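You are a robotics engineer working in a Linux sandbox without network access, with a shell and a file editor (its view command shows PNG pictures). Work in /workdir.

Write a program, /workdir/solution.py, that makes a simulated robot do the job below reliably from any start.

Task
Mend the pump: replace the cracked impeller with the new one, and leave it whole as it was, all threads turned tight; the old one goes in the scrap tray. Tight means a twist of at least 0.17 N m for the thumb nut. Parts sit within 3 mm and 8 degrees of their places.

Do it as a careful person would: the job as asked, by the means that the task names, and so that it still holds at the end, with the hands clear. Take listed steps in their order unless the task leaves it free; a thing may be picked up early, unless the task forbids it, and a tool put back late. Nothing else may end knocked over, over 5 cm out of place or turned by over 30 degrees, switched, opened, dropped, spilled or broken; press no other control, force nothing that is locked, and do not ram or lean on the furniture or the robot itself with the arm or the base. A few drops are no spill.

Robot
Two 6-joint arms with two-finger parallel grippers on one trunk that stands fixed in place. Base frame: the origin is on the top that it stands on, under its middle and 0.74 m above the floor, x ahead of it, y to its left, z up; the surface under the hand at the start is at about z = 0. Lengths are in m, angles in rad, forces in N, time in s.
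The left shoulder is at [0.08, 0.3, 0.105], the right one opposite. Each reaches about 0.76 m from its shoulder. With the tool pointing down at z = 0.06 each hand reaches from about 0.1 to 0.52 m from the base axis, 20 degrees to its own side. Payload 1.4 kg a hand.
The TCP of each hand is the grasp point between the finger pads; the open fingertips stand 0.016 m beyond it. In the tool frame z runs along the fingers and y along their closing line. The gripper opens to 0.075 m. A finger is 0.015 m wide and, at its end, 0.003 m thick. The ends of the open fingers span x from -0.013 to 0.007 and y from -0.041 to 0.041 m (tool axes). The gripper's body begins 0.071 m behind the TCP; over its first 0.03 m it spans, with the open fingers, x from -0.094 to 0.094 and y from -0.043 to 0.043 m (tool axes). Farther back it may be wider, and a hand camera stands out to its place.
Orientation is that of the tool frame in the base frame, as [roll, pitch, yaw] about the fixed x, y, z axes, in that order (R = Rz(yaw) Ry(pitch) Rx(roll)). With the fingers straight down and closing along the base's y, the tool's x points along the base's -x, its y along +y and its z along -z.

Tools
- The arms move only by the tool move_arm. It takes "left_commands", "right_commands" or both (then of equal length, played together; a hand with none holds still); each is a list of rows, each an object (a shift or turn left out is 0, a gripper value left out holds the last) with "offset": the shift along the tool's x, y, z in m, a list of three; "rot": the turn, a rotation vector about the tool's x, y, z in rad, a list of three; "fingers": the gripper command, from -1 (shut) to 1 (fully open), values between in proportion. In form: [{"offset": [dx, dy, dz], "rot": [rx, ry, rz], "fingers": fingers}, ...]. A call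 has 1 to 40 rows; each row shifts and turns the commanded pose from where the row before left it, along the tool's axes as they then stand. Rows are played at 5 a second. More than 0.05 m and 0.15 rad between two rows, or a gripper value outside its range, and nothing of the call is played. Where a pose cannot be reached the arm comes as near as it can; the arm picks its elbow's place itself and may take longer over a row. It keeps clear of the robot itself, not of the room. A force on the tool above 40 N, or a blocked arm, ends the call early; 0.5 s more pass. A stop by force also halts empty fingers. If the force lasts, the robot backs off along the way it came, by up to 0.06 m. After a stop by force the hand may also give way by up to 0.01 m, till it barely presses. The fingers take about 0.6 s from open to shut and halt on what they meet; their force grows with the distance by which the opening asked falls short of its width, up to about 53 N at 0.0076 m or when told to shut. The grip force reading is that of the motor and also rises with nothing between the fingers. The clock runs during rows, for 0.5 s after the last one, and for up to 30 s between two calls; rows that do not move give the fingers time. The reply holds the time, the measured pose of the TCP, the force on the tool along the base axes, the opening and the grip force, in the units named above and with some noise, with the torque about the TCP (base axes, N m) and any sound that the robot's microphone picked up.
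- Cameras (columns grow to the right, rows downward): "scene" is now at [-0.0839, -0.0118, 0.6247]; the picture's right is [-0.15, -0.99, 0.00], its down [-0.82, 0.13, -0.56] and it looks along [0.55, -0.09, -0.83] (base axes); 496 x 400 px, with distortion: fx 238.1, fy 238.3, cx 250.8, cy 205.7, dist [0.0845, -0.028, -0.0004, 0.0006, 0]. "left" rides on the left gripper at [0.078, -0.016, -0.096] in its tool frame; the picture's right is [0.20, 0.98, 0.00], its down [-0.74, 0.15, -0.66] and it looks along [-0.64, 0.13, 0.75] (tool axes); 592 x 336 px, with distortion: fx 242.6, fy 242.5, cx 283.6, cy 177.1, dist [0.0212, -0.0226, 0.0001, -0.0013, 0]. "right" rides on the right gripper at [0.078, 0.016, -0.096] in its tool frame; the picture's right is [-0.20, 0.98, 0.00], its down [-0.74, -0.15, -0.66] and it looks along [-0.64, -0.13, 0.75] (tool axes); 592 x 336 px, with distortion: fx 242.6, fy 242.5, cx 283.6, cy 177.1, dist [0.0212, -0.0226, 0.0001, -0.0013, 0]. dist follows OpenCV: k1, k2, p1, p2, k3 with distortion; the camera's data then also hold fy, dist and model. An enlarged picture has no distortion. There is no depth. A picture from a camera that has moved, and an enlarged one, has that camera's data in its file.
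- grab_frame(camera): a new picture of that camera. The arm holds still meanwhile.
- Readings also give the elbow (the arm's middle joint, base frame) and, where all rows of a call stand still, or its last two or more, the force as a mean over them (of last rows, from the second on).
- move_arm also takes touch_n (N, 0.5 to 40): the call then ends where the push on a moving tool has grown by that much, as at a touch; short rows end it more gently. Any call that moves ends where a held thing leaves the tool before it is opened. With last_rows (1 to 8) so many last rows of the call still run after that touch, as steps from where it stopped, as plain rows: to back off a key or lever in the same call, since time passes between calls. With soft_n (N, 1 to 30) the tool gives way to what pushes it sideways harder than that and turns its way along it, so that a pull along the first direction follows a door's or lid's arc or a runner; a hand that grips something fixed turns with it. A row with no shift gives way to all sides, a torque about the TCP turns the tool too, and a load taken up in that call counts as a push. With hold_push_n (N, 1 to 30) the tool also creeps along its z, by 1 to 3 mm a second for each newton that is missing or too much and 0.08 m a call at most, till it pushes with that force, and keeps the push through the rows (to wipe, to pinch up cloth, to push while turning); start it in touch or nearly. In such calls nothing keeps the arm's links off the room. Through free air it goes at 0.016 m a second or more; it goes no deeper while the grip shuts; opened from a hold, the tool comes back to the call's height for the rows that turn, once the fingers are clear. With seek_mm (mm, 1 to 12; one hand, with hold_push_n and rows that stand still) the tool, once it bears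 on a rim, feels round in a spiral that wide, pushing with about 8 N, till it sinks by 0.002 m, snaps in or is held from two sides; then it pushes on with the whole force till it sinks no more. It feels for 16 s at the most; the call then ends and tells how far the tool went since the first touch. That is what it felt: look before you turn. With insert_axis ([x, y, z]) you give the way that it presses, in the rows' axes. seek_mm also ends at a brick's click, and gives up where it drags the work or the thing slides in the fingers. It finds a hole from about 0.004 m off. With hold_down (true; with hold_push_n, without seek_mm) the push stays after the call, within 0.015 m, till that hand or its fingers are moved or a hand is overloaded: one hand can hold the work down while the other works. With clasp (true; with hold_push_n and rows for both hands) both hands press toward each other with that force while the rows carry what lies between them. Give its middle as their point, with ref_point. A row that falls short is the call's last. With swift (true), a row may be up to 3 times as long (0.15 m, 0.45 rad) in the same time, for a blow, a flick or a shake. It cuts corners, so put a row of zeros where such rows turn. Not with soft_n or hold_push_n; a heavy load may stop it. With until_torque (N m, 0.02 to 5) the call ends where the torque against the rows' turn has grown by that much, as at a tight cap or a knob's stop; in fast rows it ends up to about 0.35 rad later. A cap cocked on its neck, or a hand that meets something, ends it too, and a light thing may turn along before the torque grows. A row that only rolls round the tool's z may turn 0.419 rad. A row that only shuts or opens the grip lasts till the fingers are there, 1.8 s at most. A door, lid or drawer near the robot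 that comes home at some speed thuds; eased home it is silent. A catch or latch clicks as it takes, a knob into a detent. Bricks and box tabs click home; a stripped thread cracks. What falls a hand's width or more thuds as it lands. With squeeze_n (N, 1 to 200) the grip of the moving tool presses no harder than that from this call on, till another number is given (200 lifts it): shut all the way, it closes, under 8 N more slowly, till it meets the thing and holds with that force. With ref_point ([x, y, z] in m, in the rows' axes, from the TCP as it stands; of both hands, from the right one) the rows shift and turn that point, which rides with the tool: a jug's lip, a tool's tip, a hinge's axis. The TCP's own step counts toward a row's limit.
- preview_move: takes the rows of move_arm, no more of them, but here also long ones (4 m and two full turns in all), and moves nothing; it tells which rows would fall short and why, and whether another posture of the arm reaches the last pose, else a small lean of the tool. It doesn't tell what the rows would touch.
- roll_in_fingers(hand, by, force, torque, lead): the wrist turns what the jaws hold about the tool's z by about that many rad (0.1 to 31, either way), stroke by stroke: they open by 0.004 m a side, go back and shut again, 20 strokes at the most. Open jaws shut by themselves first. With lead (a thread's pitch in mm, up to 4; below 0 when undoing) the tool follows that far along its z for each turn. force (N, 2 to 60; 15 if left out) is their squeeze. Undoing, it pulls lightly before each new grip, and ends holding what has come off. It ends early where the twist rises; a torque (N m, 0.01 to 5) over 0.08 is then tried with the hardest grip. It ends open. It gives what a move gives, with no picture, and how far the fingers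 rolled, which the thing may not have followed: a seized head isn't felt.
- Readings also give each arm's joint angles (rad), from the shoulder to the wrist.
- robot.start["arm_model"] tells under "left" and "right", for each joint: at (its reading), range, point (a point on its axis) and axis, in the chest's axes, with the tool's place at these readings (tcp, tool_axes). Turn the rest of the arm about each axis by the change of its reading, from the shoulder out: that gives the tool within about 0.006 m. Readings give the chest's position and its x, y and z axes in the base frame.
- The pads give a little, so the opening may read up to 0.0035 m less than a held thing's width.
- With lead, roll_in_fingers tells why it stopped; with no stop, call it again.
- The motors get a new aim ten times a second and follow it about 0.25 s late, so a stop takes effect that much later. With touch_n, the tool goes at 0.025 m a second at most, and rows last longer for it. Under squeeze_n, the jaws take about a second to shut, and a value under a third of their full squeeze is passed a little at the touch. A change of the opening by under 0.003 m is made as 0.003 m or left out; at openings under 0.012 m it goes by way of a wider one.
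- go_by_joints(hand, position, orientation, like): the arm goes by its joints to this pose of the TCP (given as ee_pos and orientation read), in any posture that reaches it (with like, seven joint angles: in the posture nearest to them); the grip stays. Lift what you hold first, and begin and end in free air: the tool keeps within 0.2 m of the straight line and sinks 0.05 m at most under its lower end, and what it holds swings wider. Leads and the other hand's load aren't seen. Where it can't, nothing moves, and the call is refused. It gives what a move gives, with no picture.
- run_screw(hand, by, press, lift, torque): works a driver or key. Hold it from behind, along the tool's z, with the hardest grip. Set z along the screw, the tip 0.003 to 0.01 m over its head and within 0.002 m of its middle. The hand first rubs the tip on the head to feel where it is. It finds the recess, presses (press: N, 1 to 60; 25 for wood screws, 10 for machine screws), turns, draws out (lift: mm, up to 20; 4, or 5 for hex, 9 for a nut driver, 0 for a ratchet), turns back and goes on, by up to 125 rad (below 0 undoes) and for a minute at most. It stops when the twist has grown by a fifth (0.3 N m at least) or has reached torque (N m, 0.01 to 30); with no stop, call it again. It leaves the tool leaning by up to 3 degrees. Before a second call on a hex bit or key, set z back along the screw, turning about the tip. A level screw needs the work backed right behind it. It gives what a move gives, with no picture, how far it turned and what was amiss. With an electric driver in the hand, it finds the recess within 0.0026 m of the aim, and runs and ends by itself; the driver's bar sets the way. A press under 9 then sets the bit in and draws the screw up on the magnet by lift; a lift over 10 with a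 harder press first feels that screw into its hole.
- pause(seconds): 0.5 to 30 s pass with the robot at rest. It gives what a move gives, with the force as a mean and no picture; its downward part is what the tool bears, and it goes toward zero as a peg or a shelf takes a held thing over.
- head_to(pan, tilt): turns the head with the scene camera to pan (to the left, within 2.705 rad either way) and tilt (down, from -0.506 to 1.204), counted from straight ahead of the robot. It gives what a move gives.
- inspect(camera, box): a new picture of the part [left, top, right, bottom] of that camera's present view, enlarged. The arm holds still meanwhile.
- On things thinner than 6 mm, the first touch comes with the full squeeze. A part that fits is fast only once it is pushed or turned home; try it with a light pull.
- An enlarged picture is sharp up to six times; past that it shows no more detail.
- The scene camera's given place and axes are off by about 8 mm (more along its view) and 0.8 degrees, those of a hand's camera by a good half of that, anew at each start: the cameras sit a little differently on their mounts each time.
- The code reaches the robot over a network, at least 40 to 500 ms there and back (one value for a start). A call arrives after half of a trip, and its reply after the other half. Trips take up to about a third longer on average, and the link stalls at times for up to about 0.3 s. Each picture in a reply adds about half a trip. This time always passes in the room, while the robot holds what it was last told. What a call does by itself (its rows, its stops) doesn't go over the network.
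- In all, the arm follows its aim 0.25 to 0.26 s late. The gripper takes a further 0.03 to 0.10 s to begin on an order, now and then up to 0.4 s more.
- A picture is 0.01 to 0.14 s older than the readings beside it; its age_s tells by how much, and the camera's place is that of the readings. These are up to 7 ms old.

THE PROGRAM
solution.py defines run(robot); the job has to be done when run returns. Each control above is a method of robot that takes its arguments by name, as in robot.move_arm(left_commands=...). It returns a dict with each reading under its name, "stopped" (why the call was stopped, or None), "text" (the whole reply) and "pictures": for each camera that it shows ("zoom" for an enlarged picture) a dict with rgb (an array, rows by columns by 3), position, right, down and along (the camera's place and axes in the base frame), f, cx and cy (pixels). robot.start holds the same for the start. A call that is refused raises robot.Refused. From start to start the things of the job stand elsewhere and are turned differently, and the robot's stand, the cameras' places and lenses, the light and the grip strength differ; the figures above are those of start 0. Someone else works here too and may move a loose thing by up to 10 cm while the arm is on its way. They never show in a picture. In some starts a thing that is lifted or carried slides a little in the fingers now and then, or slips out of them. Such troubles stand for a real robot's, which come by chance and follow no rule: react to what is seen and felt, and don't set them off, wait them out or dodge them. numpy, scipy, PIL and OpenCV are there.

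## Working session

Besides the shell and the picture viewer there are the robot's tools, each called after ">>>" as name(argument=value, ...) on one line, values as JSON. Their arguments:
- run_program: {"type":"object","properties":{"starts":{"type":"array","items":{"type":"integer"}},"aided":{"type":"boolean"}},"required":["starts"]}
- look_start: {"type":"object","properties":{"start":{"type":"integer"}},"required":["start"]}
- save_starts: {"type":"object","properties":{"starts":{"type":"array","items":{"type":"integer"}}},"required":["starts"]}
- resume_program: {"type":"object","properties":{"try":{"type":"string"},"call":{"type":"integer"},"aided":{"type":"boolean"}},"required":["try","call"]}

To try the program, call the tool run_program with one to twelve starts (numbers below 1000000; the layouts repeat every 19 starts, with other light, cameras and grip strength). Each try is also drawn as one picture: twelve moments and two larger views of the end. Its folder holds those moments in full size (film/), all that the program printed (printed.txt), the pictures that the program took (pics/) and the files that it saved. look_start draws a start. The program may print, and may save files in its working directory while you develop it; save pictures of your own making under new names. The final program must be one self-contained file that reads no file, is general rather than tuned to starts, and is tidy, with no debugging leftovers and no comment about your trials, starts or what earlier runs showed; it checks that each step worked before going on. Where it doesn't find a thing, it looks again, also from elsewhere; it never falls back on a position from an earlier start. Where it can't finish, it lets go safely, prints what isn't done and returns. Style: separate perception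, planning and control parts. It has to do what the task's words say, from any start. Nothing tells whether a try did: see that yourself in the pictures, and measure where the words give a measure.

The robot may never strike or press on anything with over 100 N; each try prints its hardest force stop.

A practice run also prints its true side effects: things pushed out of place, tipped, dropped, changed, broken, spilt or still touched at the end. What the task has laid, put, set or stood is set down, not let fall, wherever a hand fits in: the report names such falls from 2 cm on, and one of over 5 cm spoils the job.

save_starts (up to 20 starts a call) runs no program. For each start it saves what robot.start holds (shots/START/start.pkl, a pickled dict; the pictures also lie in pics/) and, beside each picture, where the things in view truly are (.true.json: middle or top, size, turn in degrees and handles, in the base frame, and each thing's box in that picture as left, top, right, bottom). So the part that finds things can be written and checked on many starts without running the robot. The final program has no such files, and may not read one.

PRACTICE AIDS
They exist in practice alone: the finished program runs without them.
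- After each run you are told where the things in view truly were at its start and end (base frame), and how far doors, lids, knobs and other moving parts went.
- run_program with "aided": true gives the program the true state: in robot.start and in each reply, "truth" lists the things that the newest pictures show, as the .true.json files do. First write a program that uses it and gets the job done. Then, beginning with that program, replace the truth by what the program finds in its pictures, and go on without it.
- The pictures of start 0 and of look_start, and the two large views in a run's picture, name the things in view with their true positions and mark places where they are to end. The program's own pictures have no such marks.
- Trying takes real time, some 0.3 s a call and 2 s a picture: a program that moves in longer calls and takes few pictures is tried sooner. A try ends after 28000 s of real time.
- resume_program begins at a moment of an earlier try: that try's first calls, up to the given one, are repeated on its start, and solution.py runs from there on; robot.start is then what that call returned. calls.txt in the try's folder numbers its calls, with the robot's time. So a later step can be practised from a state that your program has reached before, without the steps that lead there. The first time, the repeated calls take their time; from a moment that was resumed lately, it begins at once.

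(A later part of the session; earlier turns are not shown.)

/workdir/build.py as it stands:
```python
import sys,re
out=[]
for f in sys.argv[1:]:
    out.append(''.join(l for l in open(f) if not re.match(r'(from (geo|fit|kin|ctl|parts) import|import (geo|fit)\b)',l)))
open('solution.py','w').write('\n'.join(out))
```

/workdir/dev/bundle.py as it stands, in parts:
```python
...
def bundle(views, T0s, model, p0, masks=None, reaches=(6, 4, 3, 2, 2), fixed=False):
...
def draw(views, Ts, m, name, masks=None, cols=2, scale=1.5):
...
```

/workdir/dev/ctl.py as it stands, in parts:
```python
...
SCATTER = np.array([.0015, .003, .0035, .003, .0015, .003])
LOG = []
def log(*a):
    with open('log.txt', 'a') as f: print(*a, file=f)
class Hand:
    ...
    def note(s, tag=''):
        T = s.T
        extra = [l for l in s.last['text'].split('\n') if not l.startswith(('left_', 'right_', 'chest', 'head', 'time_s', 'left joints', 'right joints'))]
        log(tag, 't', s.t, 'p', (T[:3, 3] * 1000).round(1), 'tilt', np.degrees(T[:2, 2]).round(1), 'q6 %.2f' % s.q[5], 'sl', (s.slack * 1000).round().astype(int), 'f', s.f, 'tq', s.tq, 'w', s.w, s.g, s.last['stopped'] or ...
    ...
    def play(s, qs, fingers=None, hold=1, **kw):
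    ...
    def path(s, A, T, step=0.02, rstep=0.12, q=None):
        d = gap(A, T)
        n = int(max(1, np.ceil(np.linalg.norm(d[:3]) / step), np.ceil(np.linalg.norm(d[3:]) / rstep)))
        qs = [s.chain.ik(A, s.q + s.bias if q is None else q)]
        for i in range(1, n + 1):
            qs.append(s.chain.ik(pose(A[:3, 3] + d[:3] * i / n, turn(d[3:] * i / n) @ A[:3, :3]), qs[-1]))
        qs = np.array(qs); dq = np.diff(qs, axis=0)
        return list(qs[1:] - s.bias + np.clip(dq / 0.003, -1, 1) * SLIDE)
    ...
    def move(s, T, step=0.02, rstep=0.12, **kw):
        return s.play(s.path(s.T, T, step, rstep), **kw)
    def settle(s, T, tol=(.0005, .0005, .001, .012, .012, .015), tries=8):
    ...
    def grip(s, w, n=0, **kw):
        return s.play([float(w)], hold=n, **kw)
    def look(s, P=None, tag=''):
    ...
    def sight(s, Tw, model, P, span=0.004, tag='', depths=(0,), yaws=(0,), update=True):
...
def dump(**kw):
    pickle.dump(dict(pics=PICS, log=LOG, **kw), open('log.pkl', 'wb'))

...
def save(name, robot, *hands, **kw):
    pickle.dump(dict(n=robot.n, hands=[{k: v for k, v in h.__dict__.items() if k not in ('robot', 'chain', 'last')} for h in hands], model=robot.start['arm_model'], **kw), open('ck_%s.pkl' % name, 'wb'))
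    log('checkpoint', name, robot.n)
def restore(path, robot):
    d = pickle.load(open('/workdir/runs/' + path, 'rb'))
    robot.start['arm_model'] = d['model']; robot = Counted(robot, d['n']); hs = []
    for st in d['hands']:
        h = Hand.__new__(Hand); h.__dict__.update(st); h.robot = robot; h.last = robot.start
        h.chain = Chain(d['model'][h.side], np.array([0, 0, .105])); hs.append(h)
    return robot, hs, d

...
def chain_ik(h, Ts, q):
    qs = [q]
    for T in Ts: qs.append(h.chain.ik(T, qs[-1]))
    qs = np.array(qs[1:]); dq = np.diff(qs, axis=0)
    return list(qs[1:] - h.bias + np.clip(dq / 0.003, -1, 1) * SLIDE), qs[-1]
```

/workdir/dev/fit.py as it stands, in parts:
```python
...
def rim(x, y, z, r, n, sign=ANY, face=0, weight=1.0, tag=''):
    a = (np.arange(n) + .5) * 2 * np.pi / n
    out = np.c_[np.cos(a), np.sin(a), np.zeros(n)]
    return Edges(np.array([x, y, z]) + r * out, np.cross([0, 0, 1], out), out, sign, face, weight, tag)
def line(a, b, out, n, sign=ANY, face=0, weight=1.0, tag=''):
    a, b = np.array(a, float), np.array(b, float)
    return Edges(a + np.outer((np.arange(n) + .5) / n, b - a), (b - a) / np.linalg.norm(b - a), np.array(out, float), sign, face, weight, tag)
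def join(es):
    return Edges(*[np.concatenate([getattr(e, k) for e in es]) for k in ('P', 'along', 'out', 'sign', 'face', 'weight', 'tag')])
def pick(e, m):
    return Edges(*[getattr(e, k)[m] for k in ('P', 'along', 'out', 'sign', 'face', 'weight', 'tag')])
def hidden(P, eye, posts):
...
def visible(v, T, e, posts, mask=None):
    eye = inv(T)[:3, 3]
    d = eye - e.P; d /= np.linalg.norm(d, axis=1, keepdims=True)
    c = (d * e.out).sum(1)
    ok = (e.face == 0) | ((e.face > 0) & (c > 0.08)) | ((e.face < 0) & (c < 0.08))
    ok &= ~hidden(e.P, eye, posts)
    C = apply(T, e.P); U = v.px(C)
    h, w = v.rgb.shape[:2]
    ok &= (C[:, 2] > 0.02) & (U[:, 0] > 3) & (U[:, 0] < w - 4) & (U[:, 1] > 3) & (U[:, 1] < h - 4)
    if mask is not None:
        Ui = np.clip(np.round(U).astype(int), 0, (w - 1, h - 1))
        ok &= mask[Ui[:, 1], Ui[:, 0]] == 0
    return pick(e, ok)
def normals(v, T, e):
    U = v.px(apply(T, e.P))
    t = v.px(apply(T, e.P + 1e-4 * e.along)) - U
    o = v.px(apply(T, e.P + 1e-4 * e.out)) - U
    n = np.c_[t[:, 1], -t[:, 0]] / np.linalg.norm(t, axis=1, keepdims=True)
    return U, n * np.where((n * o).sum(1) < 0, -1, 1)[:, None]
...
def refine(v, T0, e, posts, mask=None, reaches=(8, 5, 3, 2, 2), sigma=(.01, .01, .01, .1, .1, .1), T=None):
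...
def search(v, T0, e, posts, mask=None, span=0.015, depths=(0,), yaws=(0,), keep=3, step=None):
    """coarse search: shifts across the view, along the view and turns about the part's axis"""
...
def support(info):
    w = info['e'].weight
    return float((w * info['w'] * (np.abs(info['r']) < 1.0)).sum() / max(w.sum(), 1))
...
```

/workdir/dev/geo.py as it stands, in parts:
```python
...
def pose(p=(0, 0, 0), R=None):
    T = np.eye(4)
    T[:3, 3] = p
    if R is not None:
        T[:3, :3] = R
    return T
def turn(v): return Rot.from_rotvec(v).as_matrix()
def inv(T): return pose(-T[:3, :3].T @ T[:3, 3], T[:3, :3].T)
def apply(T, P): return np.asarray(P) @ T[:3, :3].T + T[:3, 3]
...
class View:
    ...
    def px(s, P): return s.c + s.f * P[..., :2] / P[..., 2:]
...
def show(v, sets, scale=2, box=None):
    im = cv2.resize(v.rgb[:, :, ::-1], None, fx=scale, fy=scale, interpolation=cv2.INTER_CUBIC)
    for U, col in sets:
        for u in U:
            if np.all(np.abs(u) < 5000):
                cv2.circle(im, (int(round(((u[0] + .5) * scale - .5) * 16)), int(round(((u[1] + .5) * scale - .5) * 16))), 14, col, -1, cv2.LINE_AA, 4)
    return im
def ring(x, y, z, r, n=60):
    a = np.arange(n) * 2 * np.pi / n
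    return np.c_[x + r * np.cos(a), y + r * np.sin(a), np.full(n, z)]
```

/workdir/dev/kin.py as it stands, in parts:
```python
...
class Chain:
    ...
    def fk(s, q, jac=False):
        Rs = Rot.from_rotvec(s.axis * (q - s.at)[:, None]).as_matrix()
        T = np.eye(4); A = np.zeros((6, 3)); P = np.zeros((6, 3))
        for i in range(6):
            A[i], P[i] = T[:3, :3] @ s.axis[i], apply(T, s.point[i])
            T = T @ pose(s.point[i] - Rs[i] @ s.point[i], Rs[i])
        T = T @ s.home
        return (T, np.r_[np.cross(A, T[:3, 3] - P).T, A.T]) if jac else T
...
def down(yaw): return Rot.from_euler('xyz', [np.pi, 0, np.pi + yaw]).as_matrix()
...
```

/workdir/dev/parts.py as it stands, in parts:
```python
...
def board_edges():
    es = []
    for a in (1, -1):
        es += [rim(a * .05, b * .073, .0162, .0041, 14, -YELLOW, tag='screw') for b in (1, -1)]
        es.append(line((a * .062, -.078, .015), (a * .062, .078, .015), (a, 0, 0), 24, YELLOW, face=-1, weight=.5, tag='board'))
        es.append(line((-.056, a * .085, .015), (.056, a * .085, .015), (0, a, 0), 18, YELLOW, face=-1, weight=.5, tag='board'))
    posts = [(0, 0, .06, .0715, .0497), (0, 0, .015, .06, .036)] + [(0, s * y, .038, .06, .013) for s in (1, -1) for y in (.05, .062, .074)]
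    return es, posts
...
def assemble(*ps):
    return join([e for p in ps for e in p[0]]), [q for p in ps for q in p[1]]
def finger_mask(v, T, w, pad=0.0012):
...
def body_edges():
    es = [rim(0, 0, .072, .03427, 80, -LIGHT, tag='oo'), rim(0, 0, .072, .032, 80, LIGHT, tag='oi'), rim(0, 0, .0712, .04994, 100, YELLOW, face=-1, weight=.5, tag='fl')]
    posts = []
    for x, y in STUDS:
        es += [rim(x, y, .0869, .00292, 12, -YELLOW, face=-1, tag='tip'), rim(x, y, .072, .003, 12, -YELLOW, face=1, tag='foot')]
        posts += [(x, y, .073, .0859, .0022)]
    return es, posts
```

View /tmp/m.png

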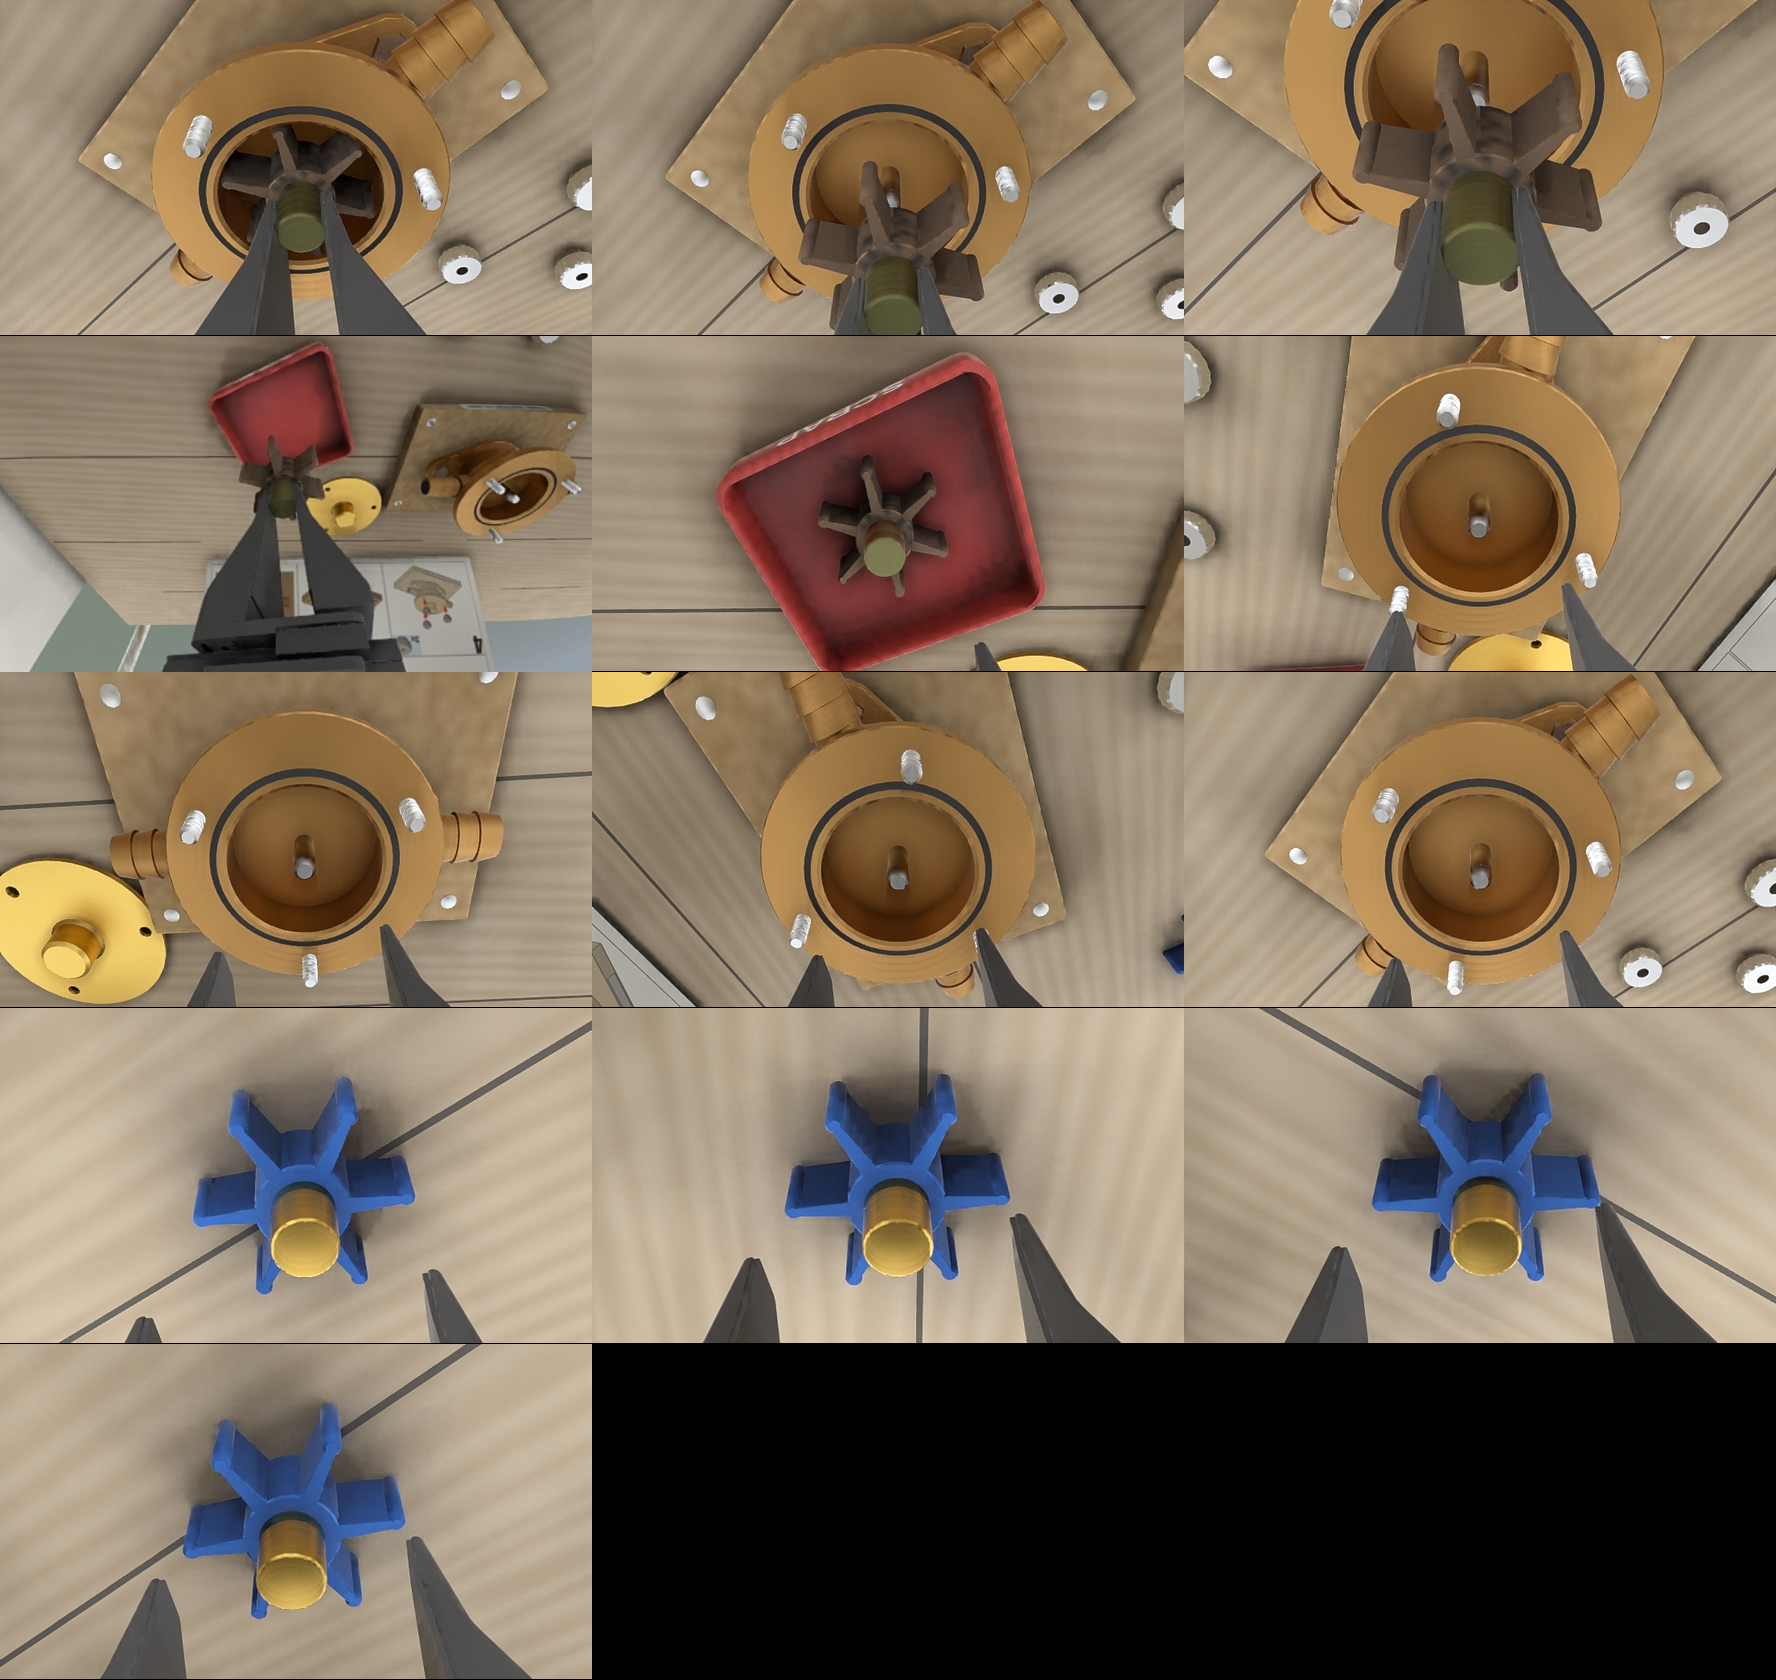

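```bash
cd /workdir; cat > /tmp/b.py <<'E'
import sys; sys.path.insert(0,'/workdir/dev')
from bundle import *
d = pickle.load(open('/workdir/runs/014_start0/log.pkl','rb'))
P = [p for p in d['pics'] if p['tag']=='empty']
Tp = pose([.33,-.048,0])
views=[View(p['pic']) for p in P]; T0=[inv(p['T']@p['mount'])@Tp for p in P]
masks=[finger_mask(v,inv(p['mount']),p['w']) for v,p in zip(views,P)]
m=assemble(board_edges(),body_edges())
T1=[refine(v,T,m[0],m[1],k)[0] for v,T,k in zip(views,T0,masks)]
ims=[]
for v,T in zip(views[1:3],T1[1:3]):
    sets=[(v.px(apply(T,ring(0,0,z,r,n))),c) for z,r,n,c in ((.072,.030,40,(0,255,0)),(.071,.029,40,(255,0,0)),(.05,.029,40,(0,0,255)),(.05,.004,12,(0,0,255)),(.068,.004,12,(0,255,0)))]
    ims.append(show(v,sets,4)[380:1150,780:1650])
Q = [p for p in d['pics'] if p['tag']=='new']
Ti=pose([.19,.096,0],turn([0,0,np.radians(63)]))
for p in Q[1:3]:
    v=View(p['pic']); T=inv(p['T']@p['mount'])@Ti
    sets=[(v.px(apply(T,ring(0,0,z,r,n))),c) for z,r,n,c in ((.039,.008,20,(0,255,0)),(.02,.0275,6,(255,255,0)),(.0,.0275,6,(0,0,255)))]
    ims.append(show(v,sets,3)[150:920,480:1350])
cv2.imwrite('/tmp/m.png',np.vstack([np.hstack(ims[:2]),np.hstack(ims[2:])]))
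E
python /tmp/b.py
```

```text
(no output)
```

View /tmp/m.png

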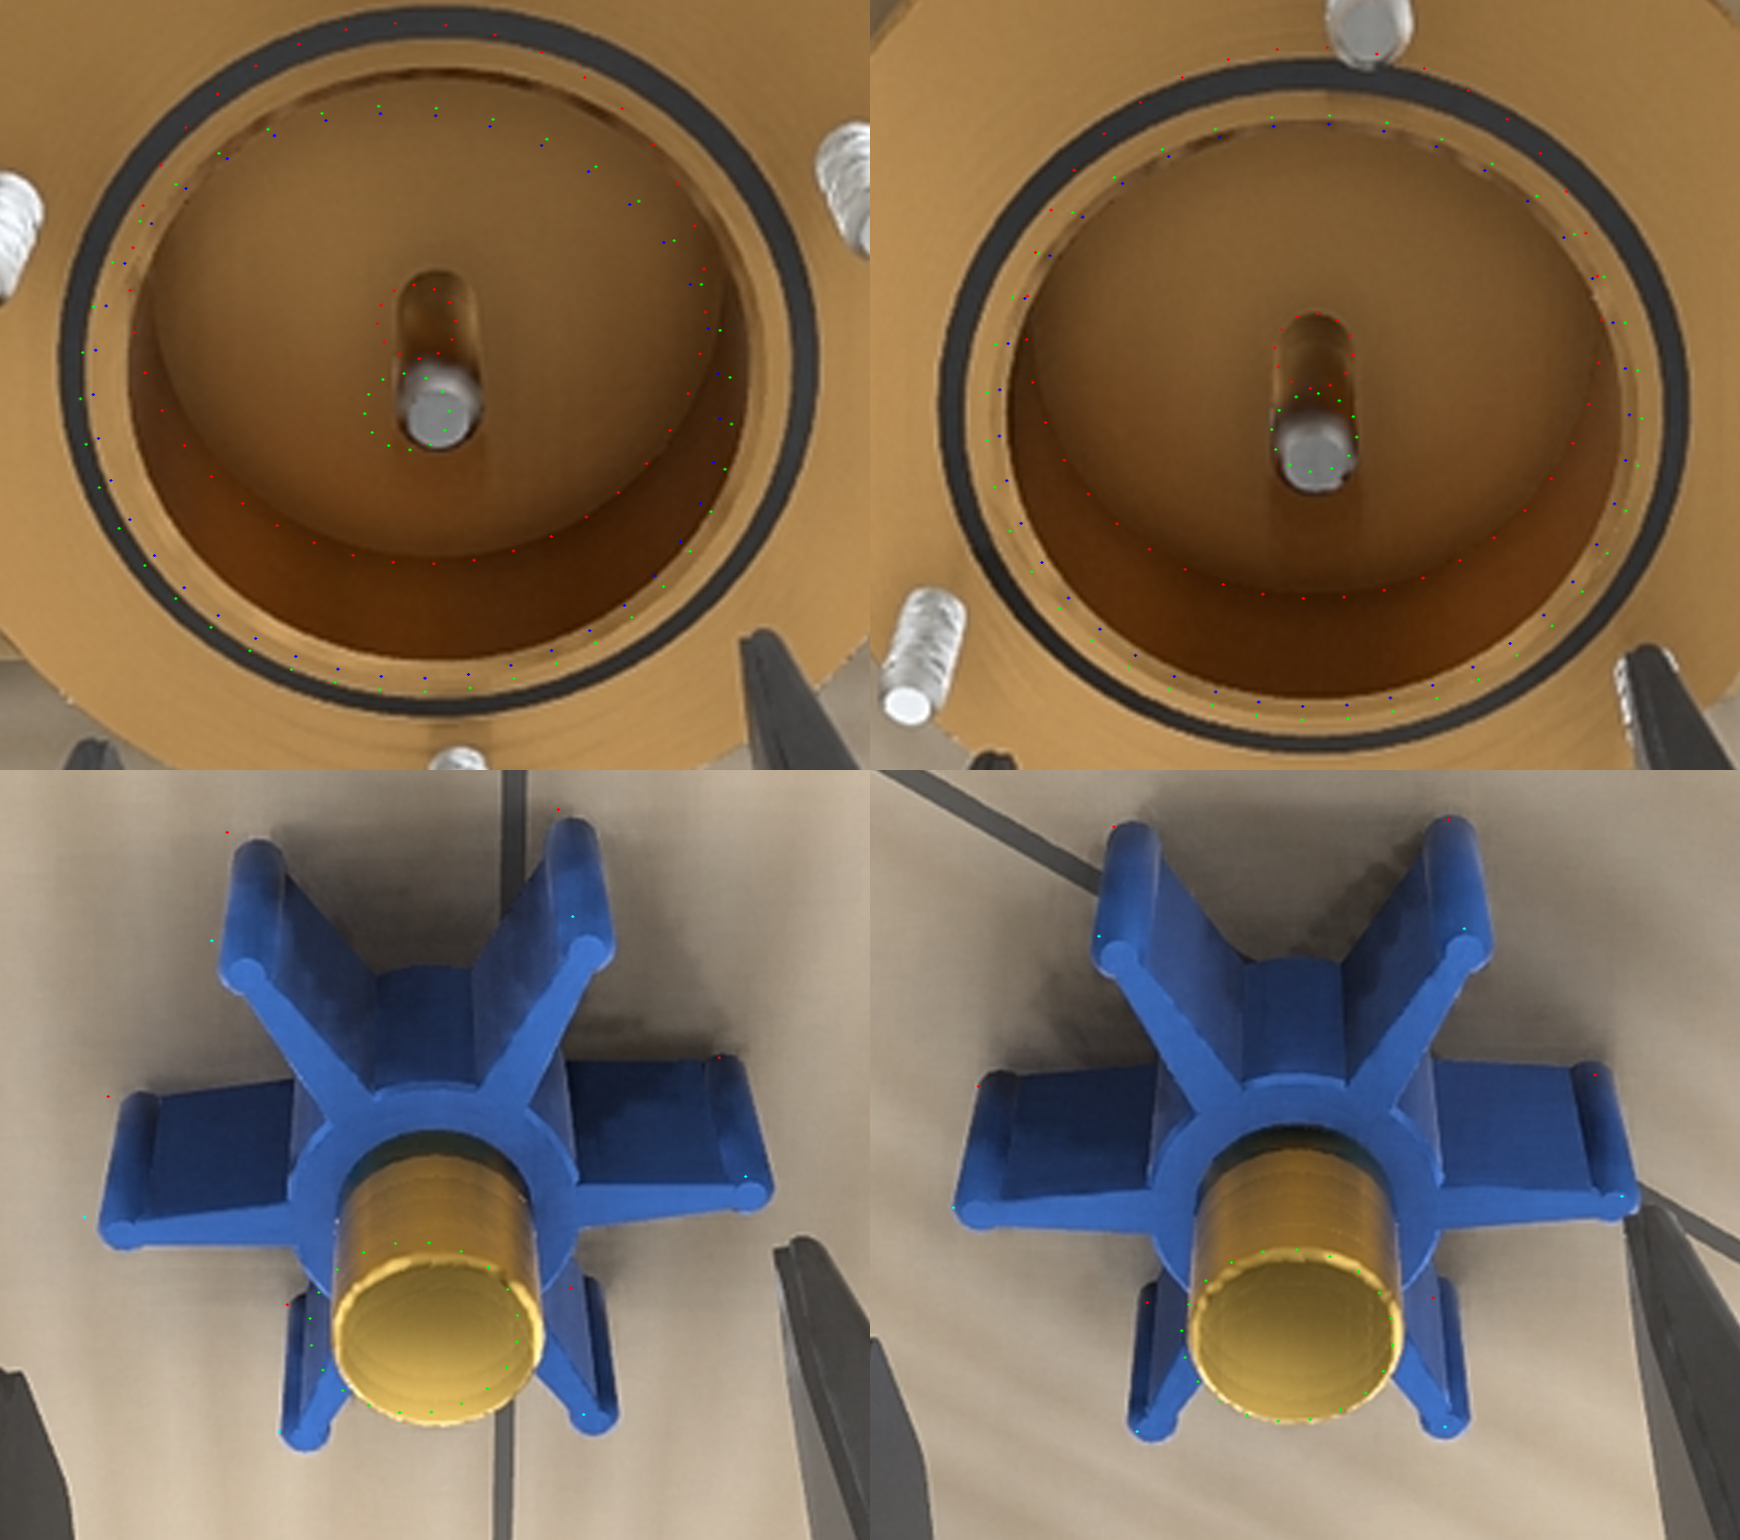

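```bash
cd /workdir; cat > /tmp/b.py <<'E'
import sys; sys.path.insert(0,'/workdir/dev')
from bundle import *
import fit, bundle as B
d = pickle.load(open('/workdir/runs/014_start0/log.pkl','rb'))
Q = [p for p in d['pics'] if p['tag']=='new']
Ti=pose([.19,.096,0],turn([0,0,np.radians(63)]))
views=[View(p['pic']) for p in Q]; T0=[inv(p['T']@p['mount'])@Ti for p in Q]
masks=[finger_mask(v,inv(p['mount']),p['w']) for v,p in zip(views,Q)]
def solids(p):
    S=[np.vstack([ring(0,0,z,p['hub'],24) for z in (0,p['hh'])]), np.vstack([ring(0,0,z,.008,24) for z in (p['hh'],.0385)])]
    for k in range(6):
        R=turn([0,0,k*np.pi/3])
        S.append(np.vstack([ring(p['R'],0,z,p['rb'],12) for z in (0,p['h'])])@R.T)
        S.append(np.array([[x,s*y,z] for x,y in ((.011,p['t0']),(.025,p['t1'])) for s in (1,-1) for z in (0,p['h'])])@R.T)
    return S
def model(p):
    es=[rim(0,0,p['zs'],p['rs'],40,YELLOW,face=-1,tag='stem'), rim(0,0,p['hh'],p['rs2'],30,ANY,face=1,tag='root'), rim(0,0,0,p['hub'],40,-YELLOW,tag='s'), rim(0,0,p['hh'],p['hub'],40,-YELLOW,tag='s')]
    for k in range(6):
        R=turn([0,0,k*np.pi/3]); c=R@[p['R'],0,0]
        for z in (0,p['h']):
            es.append(rim(c[0],c[1],z,p['rb'],8,-YELLOW,tag='s'))
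            for s in (1,-1):
                t=lambda x:p['t0']+(p['t1']-p['t0'])*(x-.011)/.014
                es.append(line(R@[.013,s*t(.013),z],R@[.023,s*t(.023),z],R@[0,s,0],6,-YELLOW,tag='s'))
        for a in np.arange(16)*np.pi/8:
            o=np.array([np.cos(a),np.sin(a),0])
            es.append(line(c+p['rb']*o,c+p['rb']*o+[0,0,p['h']],o,6,-YELLOW,tag='l'))
    return join(es),solids(p)
vis0=fit.visible
def vis(v,T,e,S,mask=None):
    ev=vis0(v,T,e,[],mask)
    m=np.zeros(v.rgb.shape[:2],np.uint8)
    for s in S: cv2.fillConvexPoly(m,cv2.convexHull(np.round(v.px(apply(T,s))*8).astype(np.int32)),1,8,3)
    U,n=normals(v,T,ev); X=np.clip(np.round(U+1.8*n).astype(int),0,(m.shape[1]-1,m.shape[0]-1))
    d=inv(T)[:3,3]-ev.P; c=(d*ev.out).sum(1)/np.linalg.norm(d[:,:2],axis=1)
    return pick(ev,~np.isin(ev.tag,['s','l'])|((m[X[:,1],X[:,0]]==0)&((ev.tag!='l')|(np.abs(c)<.2))))
fit.visible=B.visible=vis
p0=dict(hub=.012,hh=.021,R=.0257,rb=.0018,h=.021,t0=.002,t1=.001,zs=.0385,rs=.008,rs2=.008)
m=model(p0)
T1=[]
for v,T,k in zip(views,T0,masks):
    Ts,_=search(v,T,m[0],m[1],k,span=.006,depths=(-.004,0,.004))
    T1.append(refine(v,T,m[0],m[1],k,T=Ts[0],sigma=(.01,.01,.01,.01,.01,.1))[0])
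p,Ts,obs=bundle(views,T1,model,p0,masks,reaches=(4,3,2,2))
draw(views[:4],Ts,model(p),'/tmp/m.png',masks,scale=2.5)
im=cv2.imread('/tmp/m.png'); H,W=im.shape[0]//2,im.shape[1]//2
cv2.imwrite('/tmp/m.png',np.vstack([np.hstack([im[i*H+120:i*H+800,j*W+400:j*W+1100] for j in (0,1)]) for i in (0,1)]))
for T,q in zip(Ts,Q):
    W=q['T']@q['mount']@T; print((W[:3,3]*1000).round(1), np.degrees(W[:2,2]).round(1), np.degrees(np.arctan2(W[1,0],W[0,0])))
E
python /tmp/b.py
```

```text
rms 0.12269919312080091 {'hub': 3.18, 'hh': 5.11, 'R': 6.57, 'rb': 0.57, 'h': 3.67, 't0': 74.52, 't1': -85.62, 'zs': 9.51, 'rs': 2.1, 'rs2': 2.04}
[251.8  57.4 149.8] [-0.7 -0.2] 62.98857698142453
[189.   22.5 133. ] [-0.3 -0.4] 62.76873050724124
[128.1  57.1 130.2] [ 0.1 -0.5] 63.10180698181655
[130.3 138.8 127.1] [-0.  -0.7] 63.209046601961965
```

View /tmp/m.png

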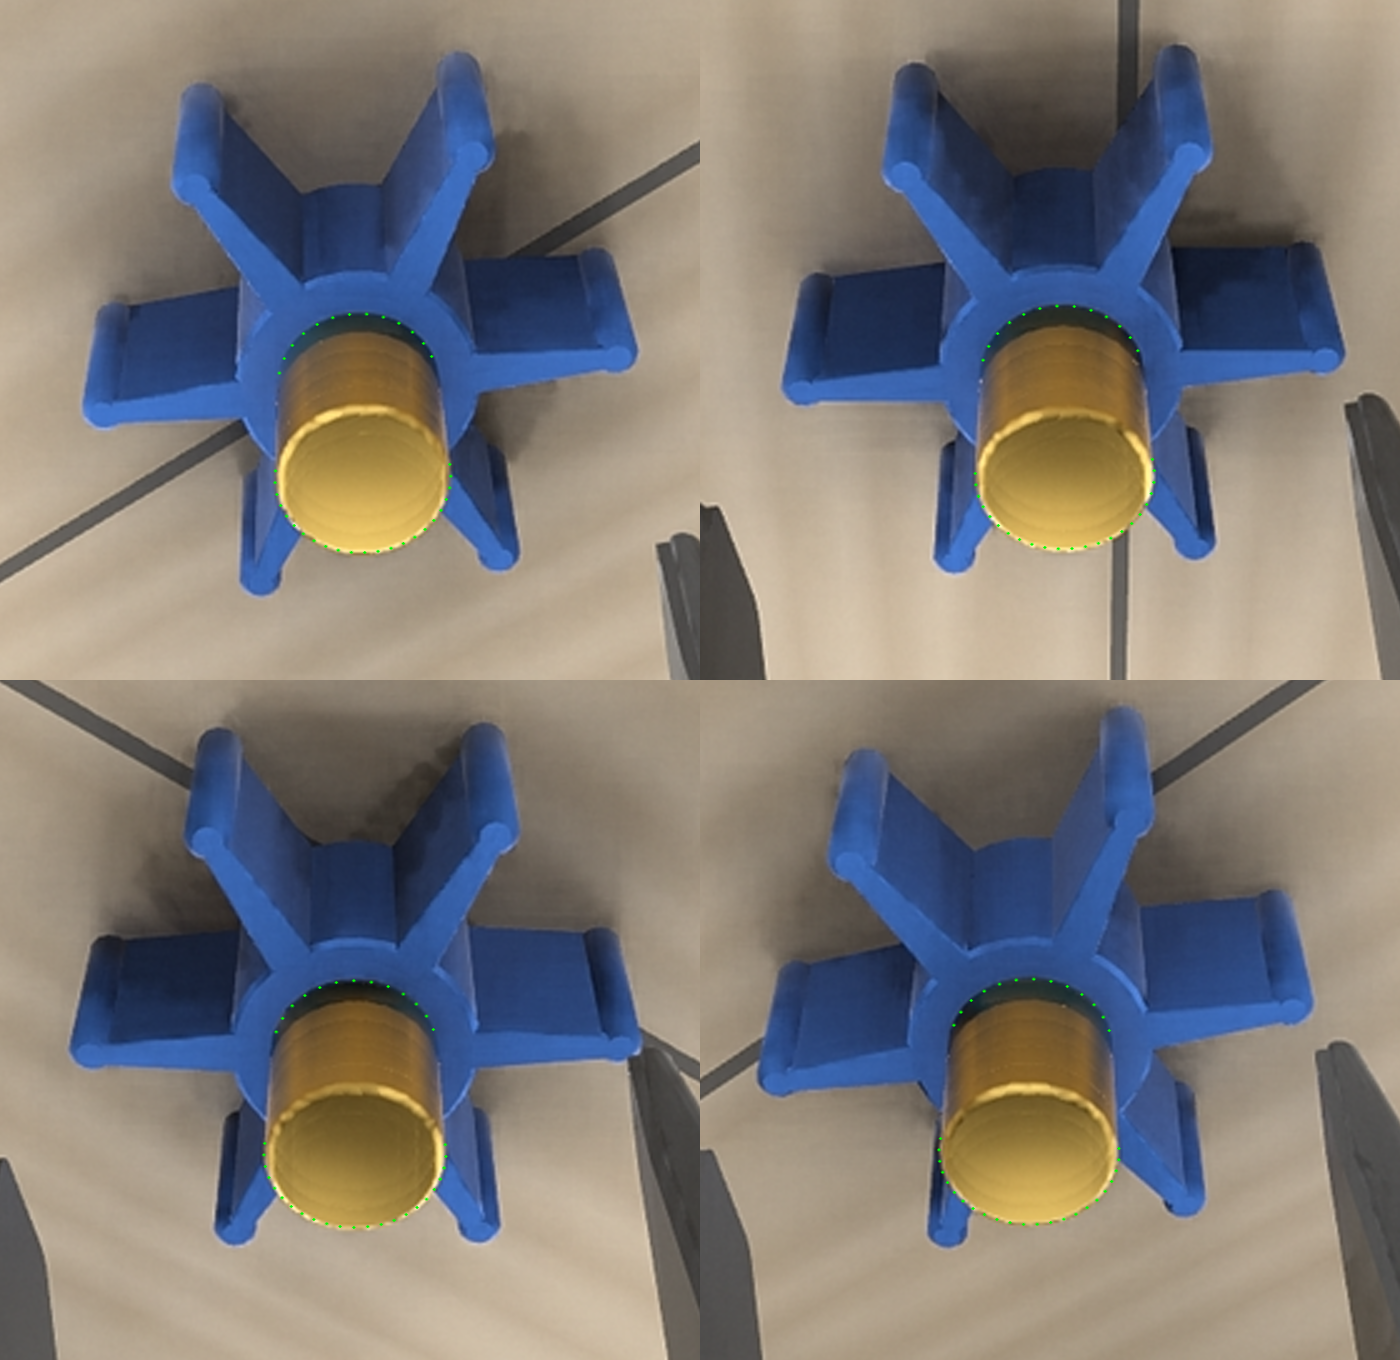

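```bash
cd /workdir; python - <<'E'
s=open('/tmp/b.py').read()
s=s.replace("def model(p):\n","def model(p):\n    p=dict(p,R=.0275-p['rb'])\n").replace("R=.0257,","").replace("for k in range(6):\n        R=turn([0,0,k*np.pi/3]); c","for k in range(6):\n        R=turn([0,0,k*np.pi/3]); c")
open('/tmp/b.py','w').write(s)
E
python /tmp/b.py
```

```text
rms 0.23291908656097376 {'hub': 12.23, 'hh': 19.23, 'rb': 2.04, 'h': 18.81, 't0': 2.55, 't1': 1.38, 'zs': 36.48, 'rs': 8.11, 'rs2': 7.72}
[189.9  94.9   5.5] [-0.5 -0.4] 63.00814412205124
[188.3  95.2   4.7] [-0.2  0. ] 62.93357576490914
[187.9  95.6   4.7] [ 0.4 -0.1] 62.9884123429095
[187.4  96.3   4.4] [ 0.4 -0.7] 62.9345910342697
```

View /tmp/m.png

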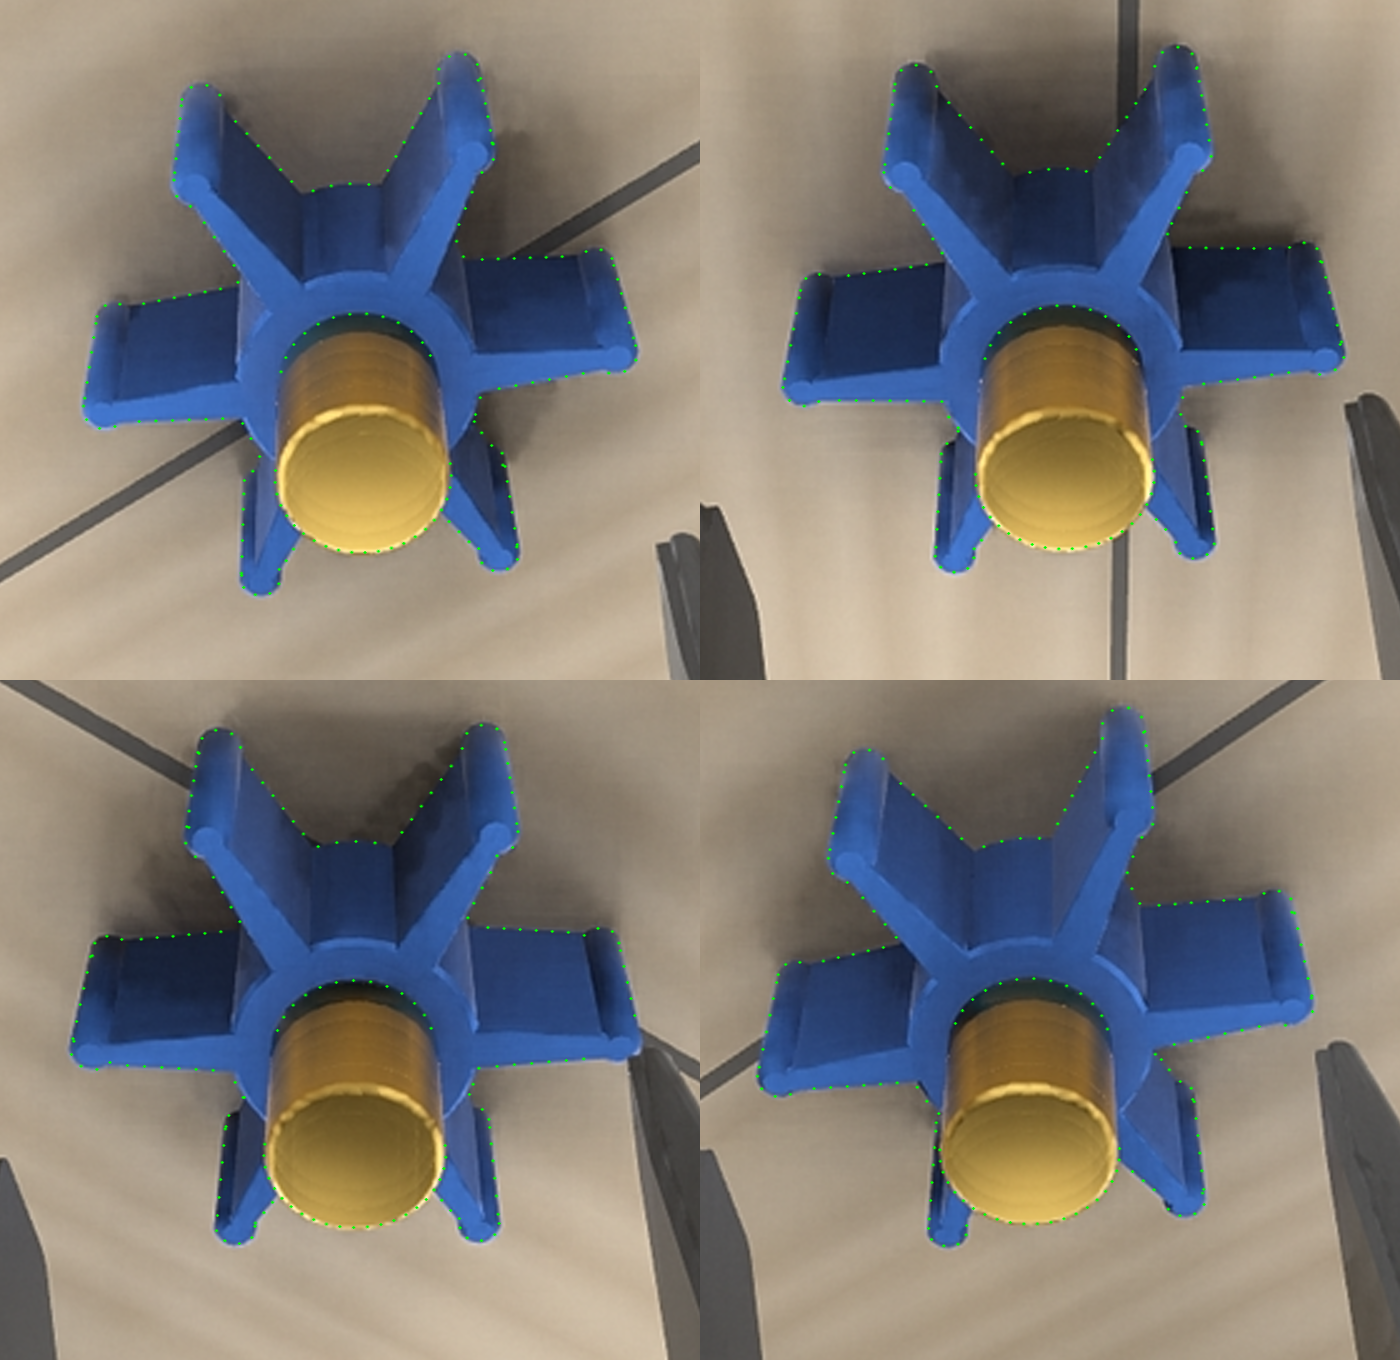

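```bash
cd /workdir; python - <<'E'
s=open('dev/fit.py').read()
s=s.replace('''    ok &= ~hidden(e.P, eye, posts)
''','''    solids = [p for p in posts if isinstance(p, np.ndarray)]
    ok &= ~hidden(e.P, eye, [p for p in posts if not isinstance(p, np.ndarray)])
    if solids:
        m = np.zeros(v.rgb.shape[:2], np.uint8)
        for s in solids: cv2.fillConvexPoly(m, cv2.convexHull(np.round(v.px(apply(T, s)) * 8).astype(np.int32)), 1, 8, 3)
        U, n = normals(v, T, e); X = np.clip(np.round(U + 1.8 * n).astype(int), 0, (m.shape[1] - 1, m.shape[0] - 1))
        ok &= ~np.isin(e.tag, ['s', 'l']) | ((m[X[:, 1], X[:, 0]] == 0) & ((e.tag != 'l') | (np.abs(c) < .2 * np.linalg.norm(d[:, :2], axis=1))))
''')
open('dev/fit.py','w').write(s)
s=open('dev/ctl.py').read()
s=s.replace("        T = s.T\n        extra","        T = s.T; STATES.append((tag, s.side, s.q.copy(), s.qc.copy(), s.f, s.tq, s.last.get(s.side + '_mean force')))\n        extra").replace("LOG = []","LOG = []; STATES = []").replace("log=LOG,","log=LOG, states=STATES,")
open('dev/ctl.py','w').write(s)
E
cat >> dev/parts.py <<'E'
def impeller_edges(p=dict(hub=.0124, z0=0.001, hh=.0205, rb=.00207, R=.0258, h=.0201, t0=.0026, t1=.0014, zs=.038, rs=.0082, rs2=.0078)):
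    z0 = p['z0']
    S = [np.vstack([ring(0, 0, z, p['hub'], 24) for z in (z0, p['hh'])]), np.vstack([ring(0, 0, z, .008, 24) for z in (p['hh'], .0385)])]
    es = [rim(0, 0, p['zs'], p['rs'], 40, YELLOW, face=-1, tag='stem'), rim(0, 0, p['hh'], p['rs2'], 30, ANY, face=1, tag='root'), rim(0, 0, z0, p['hub'], 40, -YELLOW, tag='s'), rim(0, 0, p['hh'], p['hub'], 40, -YELLOW, tag='s')]
    t = lambda x: p['t0'] + (p['t1'] - p['t0']) * (x - .011) / .014
    for k in range(6):
        R = turn([0, 0, k * np.pi / 3]); c = R @ [p['R'], 0, 0]
        S.append(np.vstack([ring(p['R'], 0, z, p['rb'], 12) for z in (z0, p['h'])]) @ R.T)
        S.append(np.array([[x, s * t(x), z] for x in (.011, .025) for s in (1, -1) for z in (z0, p['h'])]) @ R.T)
        for z in (z0, p['h']):
            es.append(rim(c[0], c[1], z, p['rb'], 8, -YELLOW, tag='s'))
            es += [line(R @ [.013, s * t(.013), z], R @ [.023, s * t(.023), z], R @ [0, s, 0], 6, -YELLOW, tag='s') for s in (1, -1)]
        for a in np.arange(16) * np.pi / 8:
            o = np.array([np.cos(a), np.sin(a), 0])
            es.append(line(c + p['rb'] * o + [0, 0, z0], c + p['rb'] * o + [0, 0, p['h']], o, 6, -YELLOW, tag='l'))
    return es, S
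E
cat > /tmp/e.py <<'E'
def see(h, Tw, model, P, tag, span=.006, depths=(-.004, 0, .004), yaws=(0,), sigma=(.01, .01, .01, .02, .02, .1), v=None):
    v = v or h.look(apply(Tw, P), tag); e, posts = model
    mask = finger_mask(v, inv(h.mount), h.w)
    T0 = inv(h.T @ h.mount) @ Tw
    Ts, step = search(v, T0, e, posts, mask, span=span, depths=depths, yaws=yaws)
    T, info = max((refine(v, T0, e, posts, mask, T=T, sigma=sigma) for T in Ts), key=lambda r: support(r[1]))
    W = h.T @ h.mount @ T; H = h.mount @ T
    log('see', tag, '%.2f' % support(info), 'world', (W[:3, 3] * 1000).round(1), np.degrees(W[:2, 2]).round(1), 'hand', (H[:3, 3] * 1000).round(1), np.degrees(H[:2, 2]).round(1))
    return W
def run(robot):
  robot, (h,), d = restore('014_start0/ck_empty.pkl', robot)
  try:
    Tp = pose([.33, -.048, 0]); C = Tp[:3, 3]
    box = np.vstack([ring(0, 0, .05, .06, 12), ring(0, 0, .09, .05, 12)])
    def go(p0, p1, y0, y1, **kw):
        n = int(max(np.ceil(abs(y1 - y0) / .3), np.ceil(np.linalg.norm(np.array(p1) - p0) / .04), 1))
        Ts = [pose(np.array(p0) + (np.array(p1) - p0) * i / n, down(y0 + (y1 - y0) * i / n)) for i in range(n + 1)]
        qs, q = chain_ik(h, Ts, h.q + h.bias); h.play(qs, swift=True, **kw)
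    yaw = d['yaw']
    imp = assemble(impeller_edges()); ibox = np.vstack([ring(0, 0, 0, .04), ring(0, 0, .04, .03)])
    W = see(h, pose([.19, .096, 0], turn([0, 0, np.radians(63)])), imp, ibox, 'new')
    S = W[:3, 3]
    h.move(pose(S + [0, 0, .042], down(yaw)), step=.007, fingers=-.1); h.note('down')
    W = see(h, W, imp, ibox, 'new')
    h.grip(0, squeeze_n=40); h.note('grip')
    W = see(h, W, imp, ibox, 'new'); G = inv(h.T) @ W
    go(h.T[:3, 3], S + [0, 0, .12], yaw, yaw); h.note('up')
    az = np.arctan2(-.048 + .3, .33 - .06); y = az - 1.6
    go(h.T[:3, 3], [.24, .04, .14], yaw, yaw); h.note('up')
    go(h.T[:3, 3], C + [0, 0, .135], yaw, y); h.note('over'); yaw = y
    model = assemble(board_edges(), body_edges(), ([], [(0, 0, .08, .12, .028)]))
    for z in (.081, .078):
        goal = pose(C + [0, 0, z], h.T[:3, :3] @ G[:3, :3])
        goal[:3, :3] = turn(np.cross(goal[:3, 2], [0, 0, 1])) @ goal[:3, :3]
        h.move(goal @ inv(G), step=.007); h.note('hover')
        h.sight(Tp, model, box, tag='hover')
        W = see(h, h.T @ G, imp, ibox, 'held'); G = inv(h.T) @ W
    save('hover', robot, h, yaw=yaw, G=G)
    h.settle(goal @ inv(G), tol=(.0005, .0005, .003, .015, .015, .03))
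    for z in (.072, .068, .064, .06, .056, .052, .048, .044, .04):
        goal[2, 3] = z
        h.play(chain_ik(h, [h.chain.fk(h.qc + h.bias), goal @ inv(G)], h.q + h.bias)[0], hold=2); h.note('in %.3f' % z); log('    foot', ((h.T @ G)[:3, 3] * 1000).round(1))
        if z in (.068, .06, .052):
            h.sight(Tp, model, box, tag='part'); W = see(h, h.T @ G, imp, ibox, 'part')
    h.move(pose([0, 0, .0005]) @ h.T); h.note('relax')
    h.grip(.04); h.note('open')
    go(h.T[:3, 3], C + [0, 0, .12], yaw, yaw)
    h.sight(Tp, model, box, tag='seated')
    log([t for t in h.last['truth'] if 'new' in t['name']])
    save('seated', robot, h, yaw=yaw)
  finally:
    dump(bias=h.bias, mount=h.mount)
E
python build.py dev/geo.py dev/kin.py dev/fit.py dev/parts.py dev/ctl.py /tmp/e.py
```

```text
(no output)
```

>>> resume_program(try="014_start0", call=190, aided=true)

```text
start 0: the program ran to its end; ended at 382 s after 35 calls; force stops 0; side effects: none; picture: runs/015_start0/film.png
truly, at the start (base frame, m): new impeller middle [0.19, 0.096, 0.019], turned 63.0 degrees; pump cover middle [0.33, -0.048, 0.085], turned -90.0 degrees; thumb nut middle [0.371, -0.048, 0.084], turned -90.0 degrees; thumb nut middle [0.309, -0.012, 0.084], turned -90.0 degrees; thumb nut middle [0.31, -0.084, 0.084], turned -90.0 degrees; scrap top [0.282, -0.261, 0.004], turned -67.0 degrees; scrap tray middle [0.282, -0.261, 0.014], turned -67.0 degrees; pump leaflet middle [0.601, -0.173, 0.133], turned -90.0 degrees
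truly, at the end (base frame, m): new impeller middle [0.333, -0.043, 0.093], turned 37.0 degrees; pump cover middle [0.401, -0.184, 0.013], turned -114.0 degrees; thumb nut middle [0.148, -0.096, 0.008], turned -7.0 degrees; thumb nut middle [0.202, -0.05, 0.008], turned -45.0 degrees; thumb nut middle [0.201, -0.127, 0.008], turned -22.0 degrees; cracked impeller middle [0.279, -0.264, 0.023], turned 135.0 degrees; scrap top [0.282, -0.261, 0.004], turned -67.0 degrees; scrap tray middle [0.282, -0.261, 0.014], turned -67.0 degrees; pump leaflet middle [0.601, -0.173, 0.133], turned -90.0 degrees
```

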